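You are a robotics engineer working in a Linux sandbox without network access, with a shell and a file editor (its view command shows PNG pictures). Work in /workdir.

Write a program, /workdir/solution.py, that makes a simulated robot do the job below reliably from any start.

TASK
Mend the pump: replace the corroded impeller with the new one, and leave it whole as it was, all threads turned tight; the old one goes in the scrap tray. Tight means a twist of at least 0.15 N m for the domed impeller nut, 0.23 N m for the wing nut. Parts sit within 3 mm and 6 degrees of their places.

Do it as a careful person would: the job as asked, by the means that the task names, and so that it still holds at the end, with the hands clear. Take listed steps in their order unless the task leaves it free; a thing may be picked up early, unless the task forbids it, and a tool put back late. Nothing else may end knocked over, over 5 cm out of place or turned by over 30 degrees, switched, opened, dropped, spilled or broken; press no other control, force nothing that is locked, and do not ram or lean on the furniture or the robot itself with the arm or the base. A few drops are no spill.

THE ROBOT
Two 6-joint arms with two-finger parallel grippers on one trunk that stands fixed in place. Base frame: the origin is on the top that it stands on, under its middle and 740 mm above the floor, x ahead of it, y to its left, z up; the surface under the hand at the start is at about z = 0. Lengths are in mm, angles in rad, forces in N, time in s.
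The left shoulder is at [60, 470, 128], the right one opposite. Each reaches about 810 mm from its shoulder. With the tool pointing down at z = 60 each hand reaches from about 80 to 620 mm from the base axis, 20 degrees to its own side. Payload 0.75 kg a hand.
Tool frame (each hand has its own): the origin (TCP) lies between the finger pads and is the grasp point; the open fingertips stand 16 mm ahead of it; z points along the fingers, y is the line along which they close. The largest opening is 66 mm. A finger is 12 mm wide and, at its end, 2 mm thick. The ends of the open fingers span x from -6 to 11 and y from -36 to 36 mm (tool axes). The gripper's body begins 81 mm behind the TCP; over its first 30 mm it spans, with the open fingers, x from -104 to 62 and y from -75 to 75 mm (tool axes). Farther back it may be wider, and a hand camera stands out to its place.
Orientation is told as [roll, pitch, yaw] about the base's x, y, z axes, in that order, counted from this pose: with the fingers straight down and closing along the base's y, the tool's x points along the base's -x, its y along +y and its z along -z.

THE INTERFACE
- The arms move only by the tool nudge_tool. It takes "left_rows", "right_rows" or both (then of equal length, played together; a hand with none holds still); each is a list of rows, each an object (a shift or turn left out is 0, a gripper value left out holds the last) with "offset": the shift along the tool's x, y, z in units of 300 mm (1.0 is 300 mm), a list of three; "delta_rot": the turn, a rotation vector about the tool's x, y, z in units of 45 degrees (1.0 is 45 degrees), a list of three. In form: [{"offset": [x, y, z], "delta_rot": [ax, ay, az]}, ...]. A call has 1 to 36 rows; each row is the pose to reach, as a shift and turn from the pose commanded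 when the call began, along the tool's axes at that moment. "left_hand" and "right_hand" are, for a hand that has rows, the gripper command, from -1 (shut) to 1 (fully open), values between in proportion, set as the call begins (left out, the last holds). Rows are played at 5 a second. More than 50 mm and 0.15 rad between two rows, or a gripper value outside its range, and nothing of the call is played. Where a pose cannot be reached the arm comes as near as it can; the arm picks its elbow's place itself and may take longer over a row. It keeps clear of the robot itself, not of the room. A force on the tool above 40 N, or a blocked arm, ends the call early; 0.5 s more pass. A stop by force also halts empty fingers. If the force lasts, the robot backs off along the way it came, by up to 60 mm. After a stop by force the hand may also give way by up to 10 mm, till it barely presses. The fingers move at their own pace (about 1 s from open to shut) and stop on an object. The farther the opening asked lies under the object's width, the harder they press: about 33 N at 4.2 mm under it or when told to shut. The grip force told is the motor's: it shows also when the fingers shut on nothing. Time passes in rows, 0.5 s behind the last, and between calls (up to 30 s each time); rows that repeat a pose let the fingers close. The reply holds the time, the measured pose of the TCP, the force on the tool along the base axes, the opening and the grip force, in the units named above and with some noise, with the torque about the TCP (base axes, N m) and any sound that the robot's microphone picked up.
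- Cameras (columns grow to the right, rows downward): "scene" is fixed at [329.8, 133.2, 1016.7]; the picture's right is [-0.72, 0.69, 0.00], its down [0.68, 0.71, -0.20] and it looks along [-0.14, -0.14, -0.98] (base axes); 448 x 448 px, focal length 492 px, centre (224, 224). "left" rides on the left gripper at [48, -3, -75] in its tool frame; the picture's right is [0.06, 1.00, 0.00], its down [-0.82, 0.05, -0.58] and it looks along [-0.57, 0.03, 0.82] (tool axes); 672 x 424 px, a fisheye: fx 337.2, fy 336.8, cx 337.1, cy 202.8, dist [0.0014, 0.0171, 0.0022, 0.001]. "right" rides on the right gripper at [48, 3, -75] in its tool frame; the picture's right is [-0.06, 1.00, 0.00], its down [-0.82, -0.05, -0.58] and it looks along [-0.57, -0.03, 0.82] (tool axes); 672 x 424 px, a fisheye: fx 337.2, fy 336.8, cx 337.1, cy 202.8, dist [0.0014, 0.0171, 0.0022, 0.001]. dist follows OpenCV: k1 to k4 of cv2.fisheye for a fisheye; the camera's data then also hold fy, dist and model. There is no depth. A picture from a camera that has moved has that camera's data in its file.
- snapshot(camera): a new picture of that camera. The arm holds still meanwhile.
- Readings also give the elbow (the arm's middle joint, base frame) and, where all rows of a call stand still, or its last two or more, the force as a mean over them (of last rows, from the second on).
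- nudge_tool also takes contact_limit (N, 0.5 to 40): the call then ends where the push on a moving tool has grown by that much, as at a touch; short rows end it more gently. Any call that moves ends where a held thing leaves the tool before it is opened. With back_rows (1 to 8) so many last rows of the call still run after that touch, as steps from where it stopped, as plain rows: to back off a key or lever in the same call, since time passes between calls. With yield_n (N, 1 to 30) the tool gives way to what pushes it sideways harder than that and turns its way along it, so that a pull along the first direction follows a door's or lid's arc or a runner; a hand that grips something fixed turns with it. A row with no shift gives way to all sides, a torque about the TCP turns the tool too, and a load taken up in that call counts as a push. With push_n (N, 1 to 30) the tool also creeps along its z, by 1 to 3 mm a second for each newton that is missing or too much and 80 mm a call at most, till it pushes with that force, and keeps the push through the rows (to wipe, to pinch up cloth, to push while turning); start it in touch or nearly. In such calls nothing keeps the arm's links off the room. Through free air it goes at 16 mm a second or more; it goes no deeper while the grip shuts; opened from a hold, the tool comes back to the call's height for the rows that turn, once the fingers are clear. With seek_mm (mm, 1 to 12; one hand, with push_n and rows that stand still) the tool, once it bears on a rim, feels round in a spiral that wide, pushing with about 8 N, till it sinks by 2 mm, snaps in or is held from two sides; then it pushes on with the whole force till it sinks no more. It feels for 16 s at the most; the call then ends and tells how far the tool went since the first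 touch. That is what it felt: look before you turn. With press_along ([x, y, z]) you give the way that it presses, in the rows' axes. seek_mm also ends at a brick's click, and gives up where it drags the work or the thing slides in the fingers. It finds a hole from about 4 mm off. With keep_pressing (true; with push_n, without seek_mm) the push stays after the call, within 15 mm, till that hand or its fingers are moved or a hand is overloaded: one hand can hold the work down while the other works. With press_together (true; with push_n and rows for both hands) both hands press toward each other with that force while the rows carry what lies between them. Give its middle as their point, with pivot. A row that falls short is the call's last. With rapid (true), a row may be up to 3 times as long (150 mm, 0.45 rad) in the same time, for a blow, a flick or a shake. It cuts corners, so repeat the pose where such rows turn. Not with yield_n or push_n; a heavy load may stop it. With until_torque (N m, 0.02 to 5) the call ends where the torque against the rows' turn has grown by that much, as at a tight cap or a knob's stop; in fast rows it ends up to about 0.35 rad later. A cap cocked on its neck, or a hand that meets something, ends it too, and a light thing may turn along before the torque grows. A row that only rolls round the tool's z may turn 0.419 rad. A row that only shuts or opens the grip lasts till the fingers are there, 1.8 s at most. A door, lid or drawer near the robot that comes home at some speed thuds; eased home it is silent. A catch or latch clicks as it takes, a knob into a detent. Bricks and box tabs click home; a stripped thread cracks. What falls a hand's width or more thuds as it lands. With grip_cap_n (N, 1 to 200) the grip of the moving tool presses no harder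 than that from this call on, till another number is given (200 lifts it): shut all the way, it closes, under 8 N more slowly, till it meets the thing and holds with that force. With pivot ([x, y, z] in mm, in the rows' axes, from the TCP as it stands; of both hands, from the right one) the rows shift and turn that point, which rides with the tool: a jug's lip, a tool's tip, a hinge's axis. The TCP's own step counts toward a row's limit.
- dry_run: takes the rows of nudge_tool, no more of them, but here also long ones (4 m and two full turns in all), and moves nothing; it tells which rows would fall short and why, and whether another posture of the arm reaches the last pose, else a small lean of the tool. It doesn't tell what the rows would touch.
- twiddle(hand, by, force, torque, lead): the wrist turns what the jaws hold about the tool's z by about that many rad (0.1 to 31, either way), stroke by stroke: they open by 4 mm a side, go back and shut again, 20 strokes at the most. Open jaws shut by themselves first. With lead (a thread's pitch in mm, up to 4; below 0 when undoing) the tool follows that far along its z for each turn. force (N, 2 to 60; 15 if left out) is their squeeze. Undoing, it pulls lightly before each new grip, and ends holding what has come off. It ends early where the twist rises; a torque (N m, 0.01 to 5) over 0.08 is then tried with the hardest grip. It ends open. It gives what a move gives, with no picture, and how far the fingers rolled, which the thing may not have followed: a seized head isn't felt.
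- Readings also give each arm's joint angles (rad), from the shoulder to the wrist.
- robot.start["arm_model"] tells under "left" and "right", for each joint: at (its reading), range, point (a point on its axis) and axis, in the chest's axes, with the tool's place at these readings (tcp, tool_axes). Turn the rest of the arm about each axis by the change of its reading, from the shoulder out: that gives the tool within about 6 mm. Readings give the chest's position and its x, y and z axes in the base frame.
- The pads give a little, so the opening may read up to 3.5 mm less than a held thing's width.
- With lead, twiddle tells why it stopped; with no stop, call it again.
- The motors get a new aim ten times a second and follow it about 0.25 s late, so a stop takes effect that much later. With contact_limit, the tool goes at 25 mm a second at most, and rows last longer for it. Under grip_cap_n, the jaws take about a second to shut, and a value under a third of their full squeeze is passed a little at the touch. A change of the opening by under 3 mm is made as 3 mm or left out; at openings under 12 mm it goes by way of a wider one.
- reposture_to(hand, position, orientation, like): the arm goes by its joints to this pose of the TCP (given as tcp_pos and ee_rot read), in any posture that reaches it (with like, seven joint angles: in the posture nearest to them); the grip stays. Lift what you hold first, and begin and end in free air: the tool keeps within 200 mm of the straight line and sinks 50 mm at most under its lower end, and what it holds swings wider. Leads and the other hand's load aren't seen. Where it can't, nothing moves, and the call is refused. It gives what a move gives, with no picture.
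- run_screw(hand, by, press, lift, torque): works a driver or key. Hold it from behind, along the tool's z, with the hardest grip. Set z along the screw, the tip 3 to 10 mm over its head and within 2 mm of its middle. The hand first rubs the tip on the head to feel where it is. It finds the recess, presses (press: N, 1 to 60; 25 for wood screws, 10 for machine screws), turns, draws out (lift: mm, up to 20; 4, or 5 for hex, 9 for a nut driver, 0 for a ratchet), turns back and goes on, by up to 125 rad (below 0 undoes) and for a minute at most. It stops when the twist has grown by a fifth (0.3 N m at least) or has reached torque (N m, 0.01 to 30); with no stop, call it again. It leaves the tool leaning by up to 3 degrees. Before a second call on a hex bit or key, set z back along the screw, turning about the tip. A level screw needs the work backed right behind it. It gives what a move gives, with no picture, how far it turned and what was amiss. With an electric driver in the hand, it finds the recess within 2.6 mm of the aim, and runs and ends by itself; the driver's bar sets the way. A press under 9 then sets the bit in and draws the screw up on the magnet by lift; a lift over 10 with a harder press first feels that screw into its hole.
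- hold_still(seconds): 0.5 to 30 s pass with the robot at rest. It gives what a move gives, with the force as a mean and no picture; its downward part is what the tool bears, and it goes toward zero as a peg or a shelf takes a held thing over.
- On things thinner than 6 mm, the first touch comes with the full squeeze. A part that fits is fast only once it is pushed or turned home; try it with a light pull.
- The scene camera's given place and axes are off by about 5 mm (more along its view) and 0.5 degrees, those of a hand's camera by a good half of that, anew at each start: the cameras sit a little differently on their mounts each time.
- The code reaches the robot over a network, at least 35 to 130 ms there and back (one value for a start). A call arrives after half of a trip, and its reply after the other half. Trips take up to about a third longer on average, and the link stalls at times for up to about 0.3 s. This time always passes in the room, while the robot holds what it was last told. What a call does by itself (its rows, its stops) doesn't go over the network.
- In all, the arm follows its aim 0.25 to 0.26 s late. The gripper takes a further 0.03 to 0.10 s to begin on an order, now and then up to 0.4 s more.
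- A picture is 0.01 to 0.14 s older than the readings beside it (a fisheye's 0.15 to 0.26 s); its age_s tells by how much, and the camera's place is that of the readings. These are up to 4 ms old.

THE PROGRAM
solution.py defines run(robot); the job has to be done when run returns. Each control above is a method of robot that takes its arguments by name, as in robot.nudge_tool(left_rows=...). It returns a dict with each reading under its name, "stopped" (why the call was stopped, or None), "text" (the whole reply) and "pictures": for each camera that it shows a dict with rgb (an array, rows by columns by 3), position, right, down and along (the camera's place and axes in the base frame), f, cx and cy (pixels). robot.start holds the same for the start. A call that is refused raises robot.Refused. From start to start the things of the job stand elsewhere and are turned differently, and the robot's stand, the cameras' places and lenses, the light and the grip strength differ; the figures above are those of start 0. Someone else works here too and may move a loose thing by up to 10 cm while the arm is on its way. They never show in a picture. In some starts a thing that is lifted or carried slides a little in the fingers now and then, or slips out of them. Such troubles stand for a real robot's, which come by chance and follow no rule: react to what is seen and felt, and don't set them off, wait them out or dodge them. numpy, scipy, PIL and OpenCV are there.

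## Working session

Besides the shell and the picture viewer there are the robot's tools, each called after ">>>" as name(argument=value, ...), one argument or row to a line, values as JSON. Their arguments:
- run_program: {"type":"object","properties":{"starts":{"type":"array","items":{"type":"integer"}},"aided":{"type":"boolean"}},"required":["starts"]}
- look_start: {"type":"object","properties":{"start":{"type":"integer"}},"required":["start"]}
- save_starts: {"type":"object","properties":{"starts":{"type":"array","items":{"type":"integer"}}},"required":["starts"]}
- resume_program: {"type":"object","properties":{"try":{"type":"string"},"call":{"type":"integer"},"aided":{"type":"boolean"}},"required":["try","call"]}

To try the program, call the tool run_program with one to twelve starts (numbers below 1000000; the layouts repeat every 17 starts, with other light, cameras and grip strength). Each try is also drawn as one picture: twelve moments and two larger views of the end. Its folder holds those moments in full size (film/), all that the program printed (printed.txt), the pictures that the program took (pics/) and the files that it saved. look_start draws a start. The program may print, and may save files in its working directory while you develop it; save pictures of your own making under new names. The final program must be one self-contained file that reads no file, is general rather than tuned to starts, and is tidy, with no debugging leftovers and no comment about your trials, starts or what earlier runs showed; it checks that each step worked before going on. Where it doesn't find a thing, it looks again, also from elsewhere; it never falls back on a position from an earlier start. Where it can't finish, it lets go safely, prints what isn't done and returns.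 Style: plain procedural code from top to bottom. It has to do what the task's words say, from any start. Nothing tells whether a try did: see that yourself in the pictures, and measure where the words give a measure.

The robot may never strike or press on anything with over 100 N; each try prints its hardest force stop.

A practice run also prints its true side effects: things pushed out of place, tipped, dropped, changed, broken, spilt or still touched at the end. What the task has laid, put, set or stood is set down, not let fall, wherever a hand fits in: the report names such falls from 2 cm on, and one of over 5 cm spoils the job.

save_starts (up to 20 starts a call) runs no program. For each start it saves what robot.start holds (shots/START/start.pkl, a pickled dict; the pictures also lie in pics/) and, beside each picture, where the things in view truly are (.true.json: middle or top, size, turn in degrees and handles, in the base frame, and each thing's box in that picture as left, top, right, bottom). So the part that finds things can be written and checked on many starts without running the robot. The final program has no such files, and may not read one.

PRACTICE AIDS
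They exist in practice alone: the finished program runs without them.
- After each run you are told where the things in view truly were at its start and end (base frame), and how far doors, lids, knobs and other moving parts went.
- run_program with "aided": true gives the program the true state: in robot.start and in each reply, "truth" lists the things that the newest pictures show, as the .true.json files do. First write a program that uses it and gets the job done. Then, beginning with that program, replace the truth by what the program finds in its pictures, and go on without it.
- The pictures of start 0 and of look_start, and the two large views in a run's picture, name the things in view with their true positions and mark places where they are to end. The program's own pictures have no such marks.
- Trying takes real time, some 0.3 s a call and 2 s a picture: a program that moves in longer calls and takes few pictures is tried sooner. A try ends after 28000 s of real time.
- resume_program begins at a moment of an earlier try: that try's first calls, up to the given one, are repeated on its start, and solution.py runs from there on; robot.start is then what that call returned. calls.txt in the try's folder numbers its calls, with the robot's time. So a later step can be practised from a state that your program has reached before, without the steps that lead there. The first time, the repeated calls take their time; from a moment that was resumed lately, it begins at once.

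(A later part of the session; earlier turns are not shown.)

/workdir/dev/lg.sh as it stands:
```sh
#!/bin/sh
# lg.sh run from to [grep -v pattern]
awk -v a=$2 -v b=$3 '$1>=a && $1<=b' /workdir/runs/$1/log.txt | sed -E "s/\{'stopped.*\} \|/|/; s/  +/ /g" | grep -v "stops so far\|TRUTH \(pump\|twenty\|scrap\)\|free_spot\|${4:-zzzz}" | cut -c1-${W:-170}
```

```bash
cd /workdir/dev; W=200 ./lg.sh 033_start3 0 45 'TRUTH'; echo; W=200 ./lg.sh 033_start16 258 300 'TRUTH wing\|TRUTH blue'
```

```text
 0 0.0 ======== step 0 survey cpu 1
 0 0.0 fit pump pic score 0.95 n 132 [263.6 120.4 294.3] yaw -0.2 lean 1.2 off 
 0 0.0 fit pump pic score 0.97 n 132 [ 270.7 -101.9 294.9] yaw 0.6 lean 1.4 off 
 1 3.1 - travel left [309.8 399.5 320. ] yaw -0.0 lean 0.0 => None | l [308.1 400.5 317.5] yaw -0.1 lean 0.7 q6 0.26 F [1.0, -0.3, 1.0] T [0.01, -0.03, 0.05] w 65.9 g 0.0
 2 6.0 - travel right [ 310.2 -399.5 320. ] yaw -0.0 lean 0.0 => None | r [ 307.4 -400.3 317.8] yaw -0.0 lean 1.0 q6 0.27 F [1.7, 0.5, 1.5] T [-0.02, 0.05, 0.0] w 65.9 g 0.0
 4 9.4 - travel left [149.8 235. 320. ] yaw 66.0 lean 0.0 66 => None | l [151.1 234.4 321.5] yaw 66.1 lean 1.0 q6 2.36 F [0.2, 2.6, -0.9] T [-0.04, -0.01, -0.02] w 65.9 g 0.1
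 6 13.7 - travel left [149.8 235. 320. ] yaw -24.0 lean 0.0 66 => None | l [148.9 234.3 319.6] yaw -23.9 lean 0.2 q6 0.79 F [0.0, -0.4, 2.0] T [0.02, 0.02, 0.01] w 65.9 g 0.0
 8 17.9 - travel left [149.8 235. 320. ] yaw -114.0 lean 0.0 66 => None | l [149. 236.3 321. ] yaw -114.2 lean 0.1 q6 -0.79 F [-0.8, -0.7, -0.1] T [0.01, -0.02, 0.01] w 65.9 g 0.1
 10 22.2 - travel left [149.8 235. 320. ] yaw 156.0 lean 0.0 66 => None | l [149.4 234.5 319.5] yaw 155.9 lean 0.1 q6 -2.35 F [0.6, 0.7, -0.1] T [0.02, 0.03, 0.01] w 65.9 g 0.0
 12 30.2 - travel left [309.8 399.5 320. ] yaw -0.0 lean 0.0 => None | l [310.9 399.8 318. ] yaw -0.1 lean 1.2 q6 0.26 F [-1.6, 0.0, -1.5] T [0.05, 0.04, 0.01] w 65.9 g 0.0
 13 33.5 - travel right [ 150.2 -235. 320. ] yaw -66.0 lean 0.0 66 => None | r [ 150.5 -232.9 320.6] yaw -66.0 lean 1.4 q6 2.37 F [0.3, -1.7, -1.1] T [-0.01, 0.02, 0.03] w 65.9 g 0.1
 15 37.8 - travel right [ 150.2 -235. 320. ] yaw 24.0 lean 0.0 66 => None | r [ 148.6 -236. 322. ] yaw 24.0 lean 0.4 q6 0.79 F [0.1, 1.5, 0.9] T [-0.04, 0.02, -0.07] w 65.9 g 0.0
 17 42.1 - travel right [ 150.2 -235. 320. ] yaw 114.0 lean 0.0 66 => None | r [ 150.7 -234.7 319.6] yaw 114.2 lean 0.1 q6 -0.79 F [-0.3, 0.7, 1.5] T [-0.03, 0.03, -0.04] w 65.9 g 0.0
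 19 46.4 - travel right [ 150.2 -235. 320. ] yaw -156.0 lean 0.0 66 => None | r [ 150.2 -234.3 319.3] yaw -156.1 lean 0.1 q6 -2.35 F [-1.1, -0.3, -0.9] T [-0.02, -0.03, 0.02] w 65.9 g 0.1
 21 54.4 - travel right [ 310.2 -399.5 320. ] yaw -0.0 lean 0.0 => None | r [ 310.5 -402.2 318.8] yaw 0.1 lean 1.0 q6 0.25 F [-2.0, 0.0, -1.0] T [-0.01, -0.03, 0.01] w 65.9 g 0.0
 21 54.4 fit pump pic7 score 0.42 n 262 [177.2 102.7 13.5] yaw 88.1 lean 3.5 off 
 21 54.4 fit pump pic9 score 0.49 n 386 [183.2 101.3 -6.8] yaw 86.8 lean 2.9 off 
 21 54.4 fit pump pic18 score 0.40 n 343 [192.5 23.9 8.8] yaw 91.5 lean 3.8 off 
 22 60.3 - travel left [249.8 235. 320. ] yaw 84.0 lean 0.0 66 => None | l [247.5 235.3 321.8] yaw 83.7 lean 0.8 q6 2.36 F [-0.7, 2.5, 0.2] T [0.01, 0.02, -0.01] w 65.9 g 0.2
 24 64.6 - travel left [249.8 235. 320. ] yaw -6.0 lean 0.0 66 => None | l [249.6 234.2 321. ] yaw -5.9 lean 0.2 q6 0.79 F [-1.4, 1.5, -1.8] T [0.0, -0.03, 0.03] w 65.9 g 0.1
 26 68.8 - travel left [249.8 235. 320. ] yaw -96.0 lean 0.0 66 => None | l [250.2 233.7 320.3] yaw -96.0 lean 0.2 q6 -0.78 F [1.2, -1.1, 1.2] T [-0.01, 0.0, 0.03] w 65.9 g 0.1
 28 73.0 - travel left [249.8 235. 320. ] yaw 174.0 lean 0.0 66 => None | l [251. 235.2 319.5] yaw 174.0 lean 0.1 q6 -2.36 F [0.8, -0.7, 0.6] T [-0.03, 0.02, -0.06] w 65.9 g 0.1
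 30 80.3 - travel left [309.8 399.5 320. ] yaw -0.0 lean 0.0 => None | l [311.1 399.7 318.4] yaw 0.2 lean 0.7 q6 0.27 F [-0.8, 0.8, -0.7] T [0.03, 0.01, -0.05] w 65.9 g 0.1
 31 84.3 - travel right [ 250.2 -235. 320. ] yaw -84.0 lean 0.0 66 => None | r [ 249.4 -234.6 321.4] yaw -84.2 lean 0.7 q6 2.37 F [-1.1, -1.7, -1.7] T [0.04, -0.03, 0.02] w 65.9 g 0.1
 33 88.5 - travel right [ 250.2 -235. 320. ] yaw 6.0 lean 0.0 66 => None | r [ 249.3 -233.3 320. ] yaw 6.1 lean 0.1 q6 0.79 F [0.3, -0.2, 1.0] T [-0.02, 0.04, -0.02] w 65.9 g 0.0
 35 92.7 - travel right [ 250.2 -235. 320. ] yaw 96.0 lean 0.0 66 => None | r [ 249.2 -234.1 319.3] yaw 96.0 lean 0.3 q6 -0.78 F [0.0, 2.3, 0.6] T [0.01, 0.02, -0.03] w 65.9 g 0.0
 37 97.0 - travel right [ 250.2 -235. 320. ] yaw -174.0 lean 0.0 66 => None | r [ 250. -235.2 319.4] yaw -173.7 lean 0.3 q6 -2.36 F [0.0, 1.0, 0.5] T [0.02, -0.02, -0.06] w 65.9 g 0.0
 39 104.2 - travel right [ 310.2 -399.5 320. ] yaw -0.0 lean 0.0 => None | r [ 309.8 -399.3 319.6] yaw 0.2 lean 0.8 q6 0.26 F [-2.0, -0.5, -1.8] T [-0.04, 0.04, 0.0] w 65.9 g 0.1
 39 104.2 fit pump pic7 score 0.42 n 262 [177.2 102.7 13.5] yaw 88.1 lean 3.5 off 
 39 104.2 fit pump pic9 score 0.49 n 386 [183.2 101.3 -6.8] yaw 86.9 lean 2.9 off 
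 39 104.2 fit pump pic18 score 0.40 n 344 [192.5 24.1 8.7] yaw 91.5 lean 3.8 off 
 39 104.2 fit pump pic27 score 0.44 n 433 [173.1 109. -7.6] yaw 87.8 lean 0.5 off 
 39 104.2 fit pump pic29 score 0.50 n 351 [176.6 111.1 5.4] yaw 88.6 lean 2.0 off 
 39 104.2 fit pump pic34 score 0.41 n 309 [179.2 36.9 -3.3] yaw 90.7 lean 2.1 off 
 39 104.2 fit pump pic36 score 0.39 n 473 [185.1 26.8 22.3] yaw 89.9 lean 2.5 off 
 39 104.2 fit pump pic36 score 0.33 n 457 [208.2 542.2 -38.6] yaw 9.8 lean 3.0 off 
 39 104.2 fit pump pic38 score 0.39 n 458 [185.8 40.7 7. ] yaw 89.3 lean 0.5 off 
 39 104.2 PRINT Stopped: the pump was not found. Not done: find the pump, the new impeller and the scrap tray; take the wing nut off; take the wing nut off; take the casing off; take the domed nut off
 39 104.2 ======== step 1 clear_away cpu 8
 39 104.2 > back_off
 40 107.7 - travel left [309.8 399.5 320. ] yaw -0.0 lean 0.0 => None | l [310.6 400.5 319.7] yaw 0.4 lean 0.2 q6 0.28 F [1.8, -0.3, 0.8] T [-0.03, -0.04, 0.08] w 65.9 g 0.0
 41 108.7 - travel right [ 310.2 -399.5 320. ] yaw -0.0 lean 0.0 => None | r [ 312.3 -400.8 319.3] yaw -0.4 lean 0.1 q6 0.27 F [0.5, -0.6, 0.9] T [-0.03, 0.05, 0.05] w 65.9 g 0.0

 258 529.8 TRUTH domed impeller nut (207.0, -200.0, 10.0, 89.0, 0)
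 258 531.3 - press right 4.50 => None | r [ 211.1 -197.4 20.3] yaw 71.1 lean 0.6 q6 -0.13 F [-0.3, -2.0, 10.2] T [-0.11, 0.03, -0.02] w 18.8 g 33.3
 258 531.3 > release domed nut
 262 535.6 fit DOMED_NUT pic262 score 0.54 n 121 [ 210.8 -198.3 0.6] yaw 90.4 lean 0.5 off [-0.3 0.5 -0.2 0.5 0.1 0. ]
 262 535.6 - see_loose pic262 domed nut => True 
 262 535.6 ======== step 5 scrap corroded impeller cpu 22
 262 535.6 - plan corroded impeller left [ 11.2 262.3 4. ] => [ns, 1.98] 
 262 535.6 - plan corroded impeller right [ 11.2 262.3 4. ] => [ns, 9.26] 
 262 535.6 > take corroded impeller left ns
 263 542.9 - travel right [ 310. -399.5 320. ] yaw -0.0 lean 0.0 => None | r [ 306.8 -402.6 317.9] yaw 0.0 lean 1.0 q6 0.31 F [-1.2, -0.2, -0.9] T [-0.02, -0.04, 0.0] w 35.0 g 0.1
 264 548.5 - travel left [ 99.2 -55.6 169.5] yaw -120.1 lean 20.6 42 => None | l [ 94. -60.1 169.2] yaw -120.4 lean 19.9 q6 -0.70 F [0.6, -0.4, 0.9] T [0.05, -0.03, 0.0] w 42.0 g 0.0
 265 548.5 fit pump pic265 score 0.70 n 221 [ 96.4 -67.7 1.1] yaw 90.4 lean 0.1 off [-0.3 -4.1 1.1 -0. -0.1 0.5]
 266 550.3 - travel left [ 94.8 -61.6 152.7] yaw -119.9 lean 20.6 42 => None | l [ 90.9 -60.9 155. ] yaw -120.2 lean 20.4 q6 -0.72 F [0.5, -1.0, 0.5] T [0.01, 0.01, 0.03] w 42.0 g 0.2
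 267 550.3 fit pump pic267 score 0.69 n 234 [ 91.3 -67.5 -0.1] yaw 90.2 lean 0.4 off [-0.2 -0.4 -0.1 0. -0.4 0.2]
 272 556.6 - trim left [ 91.8 -66.8 137.7] yaw -119.9 lean 20.6 1.00 => None | miss [ 0. -0.7 1.4 -0. 0.1 -0.1]
 273 556.6 TRUTH corroded impeller (90.0, -70.0, 117.0, 93.0, 0)
 273 558.3 - shut_on left 22.30 2.50 => None l [ 92.4 -66.1 136.7] yaw -119.8 lean 20.5 q6 -0.72 F [0.7, 0.9, 0.3] T [-0.06, 0.04, 0.03] w 22.0 g 32.8
 274 558.3 fit IMPELLER pic274 score 0.45 n 218 [ 91.2 -68.1 107.3] yaw 93.5 lean 0.8 off [ 0.9 -0.6 0.4 -0.2 0.8 3.5]
 274 558.3 fit IMPELLER pic274 score 0.48 n 216 [ 91.4 -67.9 107.1] yaw 94.6 lean 2.0 off 
 275 558.3 TRUTH corroded impeller (90.0, -68.0, 144.0, 93.0, 1)
 275 561.6 - target_now corroded impeller [ 11.2 262.3 4. ] => [ 11.2 262.3 4. ] yaw 30.0 lean 0.0 
 275 561.6 > hover corroded impeller [ 11.2 262.3 4. ] yaw 30.0 lean 0.0 110
 276 561.6 TRUTH corroded impeller (45.0, 110.0, 10.0, 71.0, 0)
 276 561.6 !! stopped in row 10 (left hand): the held thing left the tool; the commanded pose is now the measured one ['stopped in row 10 (left hand): the held thing left the tool; the commanded pose 
 276 564.5 PRINT Mishap: the corroded impeller slipped out of the fingers.
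 276 564.5 > back_off
 276 564.5 > hunt corroded impeller
 277 568.0 - travel left [ 58.9 126.6 225. ] yaw 131.3 lean 0.0 66 => None | l [ 58.6 127.3 223.8] yaw 131.5 lean 0.5 q6 -2.40 F [0.8, 2.2, -1.1] T [0.02, 0.03, 0.06] w 65.9 g 0.1
 278 568.0 TRUTH shaft seal (90.0, -70.0, 103.0, 93.0, 0)
 278 568.0 fit IMPELLER pic278 score 0.68 n 350 [ 47. 112.3 4.3] yaw 11.4 lean 0.6 off 
 278 568.0 - find corroded impeller [pic278] [] [ 39.1 149.1 170.5] 200 => True 
 278 568.0 > inspect corroded impeller
 280 581.0 - travel left [ 47.1 112.2 72.3] yaw 60.0 lean 0.0 42 => None | l [ 47.6 111.8 72.5] yaw 60.0 lean 0.7 q6 2.66 F [-1.0, -0.7, 1.6] T [0.01, -0.01, -0.02] w 42.0 g 0.0
 281 581.0 fit IMPELLER pic281 score 0.55 n 339 [ 45.9 111. 2.4] yaw 12.7 lean 0.5 off [-1.4 -1.1 -1.9 0.5 0. 1.3]
 281 581.0 fit IMPELLER pic281 score 0.55 n 339 [ 45.8 111. 2.4] yaw 12.7 lean 0.5 off 
 281 581.0 - see_loose pic281 corroded impeller => True 
 281 581.0 - plan corroded impeller left [ 11.2 262.3 4. ] => [ns, 1.75] 
 281 581.0 - plan corroded impeller right [ 11.2 262.3 4. ] => [ns, 14.58] 
 281 581.0 > take corroded impeller left ns
 282 584.8 - travel left [ 54.2 124. 81.1] yaw 57.7 lean 11.5 42 => None | l [ 54.1 123. 80.2] yaw 57.8 lean 11.1 q6 2.46 F [0.5, -1.9, 0.5] T [0.03, -0.02, 0.02] w 42.0 g 0.0
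 283 584.8 fit IMPELLER pic283 score 0.57 n 333 [ 46. 111.3 2.5] yaw 11.4 lean 0.6 off [ 0.2 0.5 0.1 -0.5 0.3 -1.3]
 283 584.8 - see_loose pic283 corroded impeller => True 
 284 586.7 - travel left [ 50.9 118.7 47.8] yaw 56.3 lean 11.5 42 => None | l [ 53.1 119.2 49.3] yaw 56.2 lean 11.4 q6 2.41 F [-0.6, 0.2, 0.5] T [0.01, -0.02, 0.04] w 42.0 g 0.0
 285 586.7 fit IMPELLER pic285 score 0.56 n 313 [ 45.8 110.8 2. ] yaw 11.1 lean 0.8 off [-0.2 -0.5 -0.5 -0.4 0.7 -0.2]
 285 586.7 - see_loose pic285 corroded impeller => True 
 287 589.8 - trim left [ 49. 115.6 31.6] yaw 56.1 lean 11.5 1.00 => None | miss [ 0.1 -0.1 0.6 -0.2 -0.4 -0.3]
 288 589.8 TRUTH corroded impeller (45.0, 111.0, 10.0, 70.0, 0)
 288 591.4 - shut_on left 22.30 2.50 => None l [ 49.1 117.5 30.9] yaw 56.3 lean 11.2 q6 2.39 F [0.1, 1.8, 0.4] T [-0.04, 0.01, -0.01] w 22.2 g 33.3
 289 591.4 fit IMPELLER pic289 score 0.49 n 239 [ 44.7 112.3 1.7] yaw 11.7 lean 0.1 off [-0.6 1.2 0. -0.1 0.1 0.7]
 289 591.4 fit IMPELLER pic289 score 0.49 n 239 [ 44.7 112.3 1.5] yaw 11.7 lean 0.2 off 
 290 591.4 TRUTH corroded impeller (49.0, 120.0, 52.0, 70.0, 1)
 290 593.6 - target_now corroded impeller [ 11.2 262.3 4. ] => [ 11.2 262.3 4. ] yaw -60.0 lean 0.0 
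 290 593.6 > hover corroded impeller [ 11.2 262.3 4. ] yaw -60.0 lean 0.0 110
 291 593.6 TRUTH corroded impeller (11.0, 259.0, 123.0, -1.0, 1)
 291 598.1 - travel left [ 17.6 260.3 143. ] yaw -15.5 lean 11.0 => None | l [ 18.1 258.9 144.6] yaw -15.4 lean 11.2 q6 1.28 F [0.9, -2.4, -1.2] T [0.02, 0.01, 0.01] w 22.2 g 33.1
 292 598.1 fit IMPELLER pic292 score 0.55 n 235 [ 12. 260.4 115.6] yaw -61.6 lean 0.8 off [ 0.4 0.1 0.2 -0.2 0.6 -1.6]
 292 598.1 fit IMPELLER pic292 score 0.55 n 235 [ 12. 260.4 115.6] yaw -61.7 lean 0.8 off 
 292 598.1 PRINT Mishap: the tray is not where it was.
 292 598.1 > back_off
 293 598.1 TRUTH corroded impeller (8.0, 260.0, 167.0, -2.0, 1)
 293 601.1 > hunt scrap tray
 294 601.1 TRUTH corroded impeller (-20.0, 247.0, 198.0, 45.0, 12)
 294 604.3 - travel left [-14.3 246.5 225. ] yaw 31.8 lean 0.0 66 => None | l [-16.9 249.4 220.8] yaw 31.1 lean 0.6 q6 2.46 F [0.0, 1.1, -1.9] T [-0.04, 0.0, -0.01] w 22.2 g 32.9
 295 604.3 fit IMPELLER pic295 score 0.54 n 235 [-17.4 249.1 190.8] yaw -13.9 lean 10.7 off [ 0. 0. -0.2 -0.2 0.1 0.7]
 295 604.3 fit IMPELLER pic295 score 0.54 n 236 [-17.4 249.1 190.7] yaw -14.0 lean 10.8 off 
 295 604.3 fit TRAY pic295 score 0.57 n 121 [ 9.6 268.5 3.2] yaw 83.1 lean 2.0 off 
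 295 604.3 - find scrap tray [pic295] [] [ 11.2 262.3 13.6] 200 => True 
 295 604.3 - target_now corroded impeller [ 9.7 269. 4. ] => [ 9.7 269. 4. ] yaw -30.0 lean 0.0 
 295 604.3 > hover corroded impeller [ 9.7 269. 4. ] yaw -30.0 lean 0.0 110
 296 604.3 TRUTH corroded impeller (10.0, 266.0, 123.0, 29.0, 1)
 296 607.6 - travel left [ 15.6 270.6 143. ] yaw 15.4 lean 10.3 => None | l [ 16.6 269.1 144.1] yaw 15.3 lean 10.4 q6 1.84 F [-0.5, -0.3, -0.1] T [0.0, 0.0, 0.01] w 22.2 g 32.7
 297 607.6 fit IMPELLER pic297 score 0.52 n 237 [ 10.7 267.5 115.1] yaw -29.9 lean 0.4 off [-0. 0. 0.3 -0.1 0.2 0.1]
 297 607.6 fit IMPELLER pic297 score 0.52 n 237 [ 10.7 267.5 115.1] yaw -29.8 lean 0.4 off 
 297 607.6 PRINT Mishap: the tray is not where it was.
 297 607.6 > back_off
 298 607.6 TRUTH corroded impeller (10.0, 266.0, 171.0, 30.0, 1)
 298 610.6 > hunt scrap tray
 299 610.6 TRUTH corroded impeller (-22.0, 251.0, 203.0, 45.0, 11)
 299 612.3 - travel left [-16. 253.6 225. ] yaw 31.0 lean 0.0 66 => None | l [-18.9 254. 225.1] yaw 30.6 lean 0.3 q6 2.46 F [0.0, 1.0, -2.1] T [-0.03, 0.01, -0.04] w 22.2 g 33.3
 300 612.3 fit IMPELLER pic300 score 0.54 n 237 [-19.5 253.8 195.3] yaw -13.8 lean 10.5 off [ 0. 0.1 -0.3 0.1 -0.3 0.4]
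 300 612.3 fit IMPELLER pic300 score 0.54 n 237 [-19.5 253.8 195.2] yaw -13.9 lean 10.6 off 
 300 612.3 fit TRAY pic300 score 0.36 n 119 [ 6.3 270.5 3.3] yaw 86.1 lean 0.2 off 
 300 612.3 - find scrap tray [pic300] [] [ 9.7 269. 19.2] 200 => True 
 300 612.3 - target_now corroded impeller [ 6.4 270.5 4. ] => [ 6.4 270.5 4. ] yaw -30.0 lean 0.0 
 300 612.3 > hover corroded impeller [ 6.4 270.5 4. ] yaw -30.0 lean 0.0 110
```

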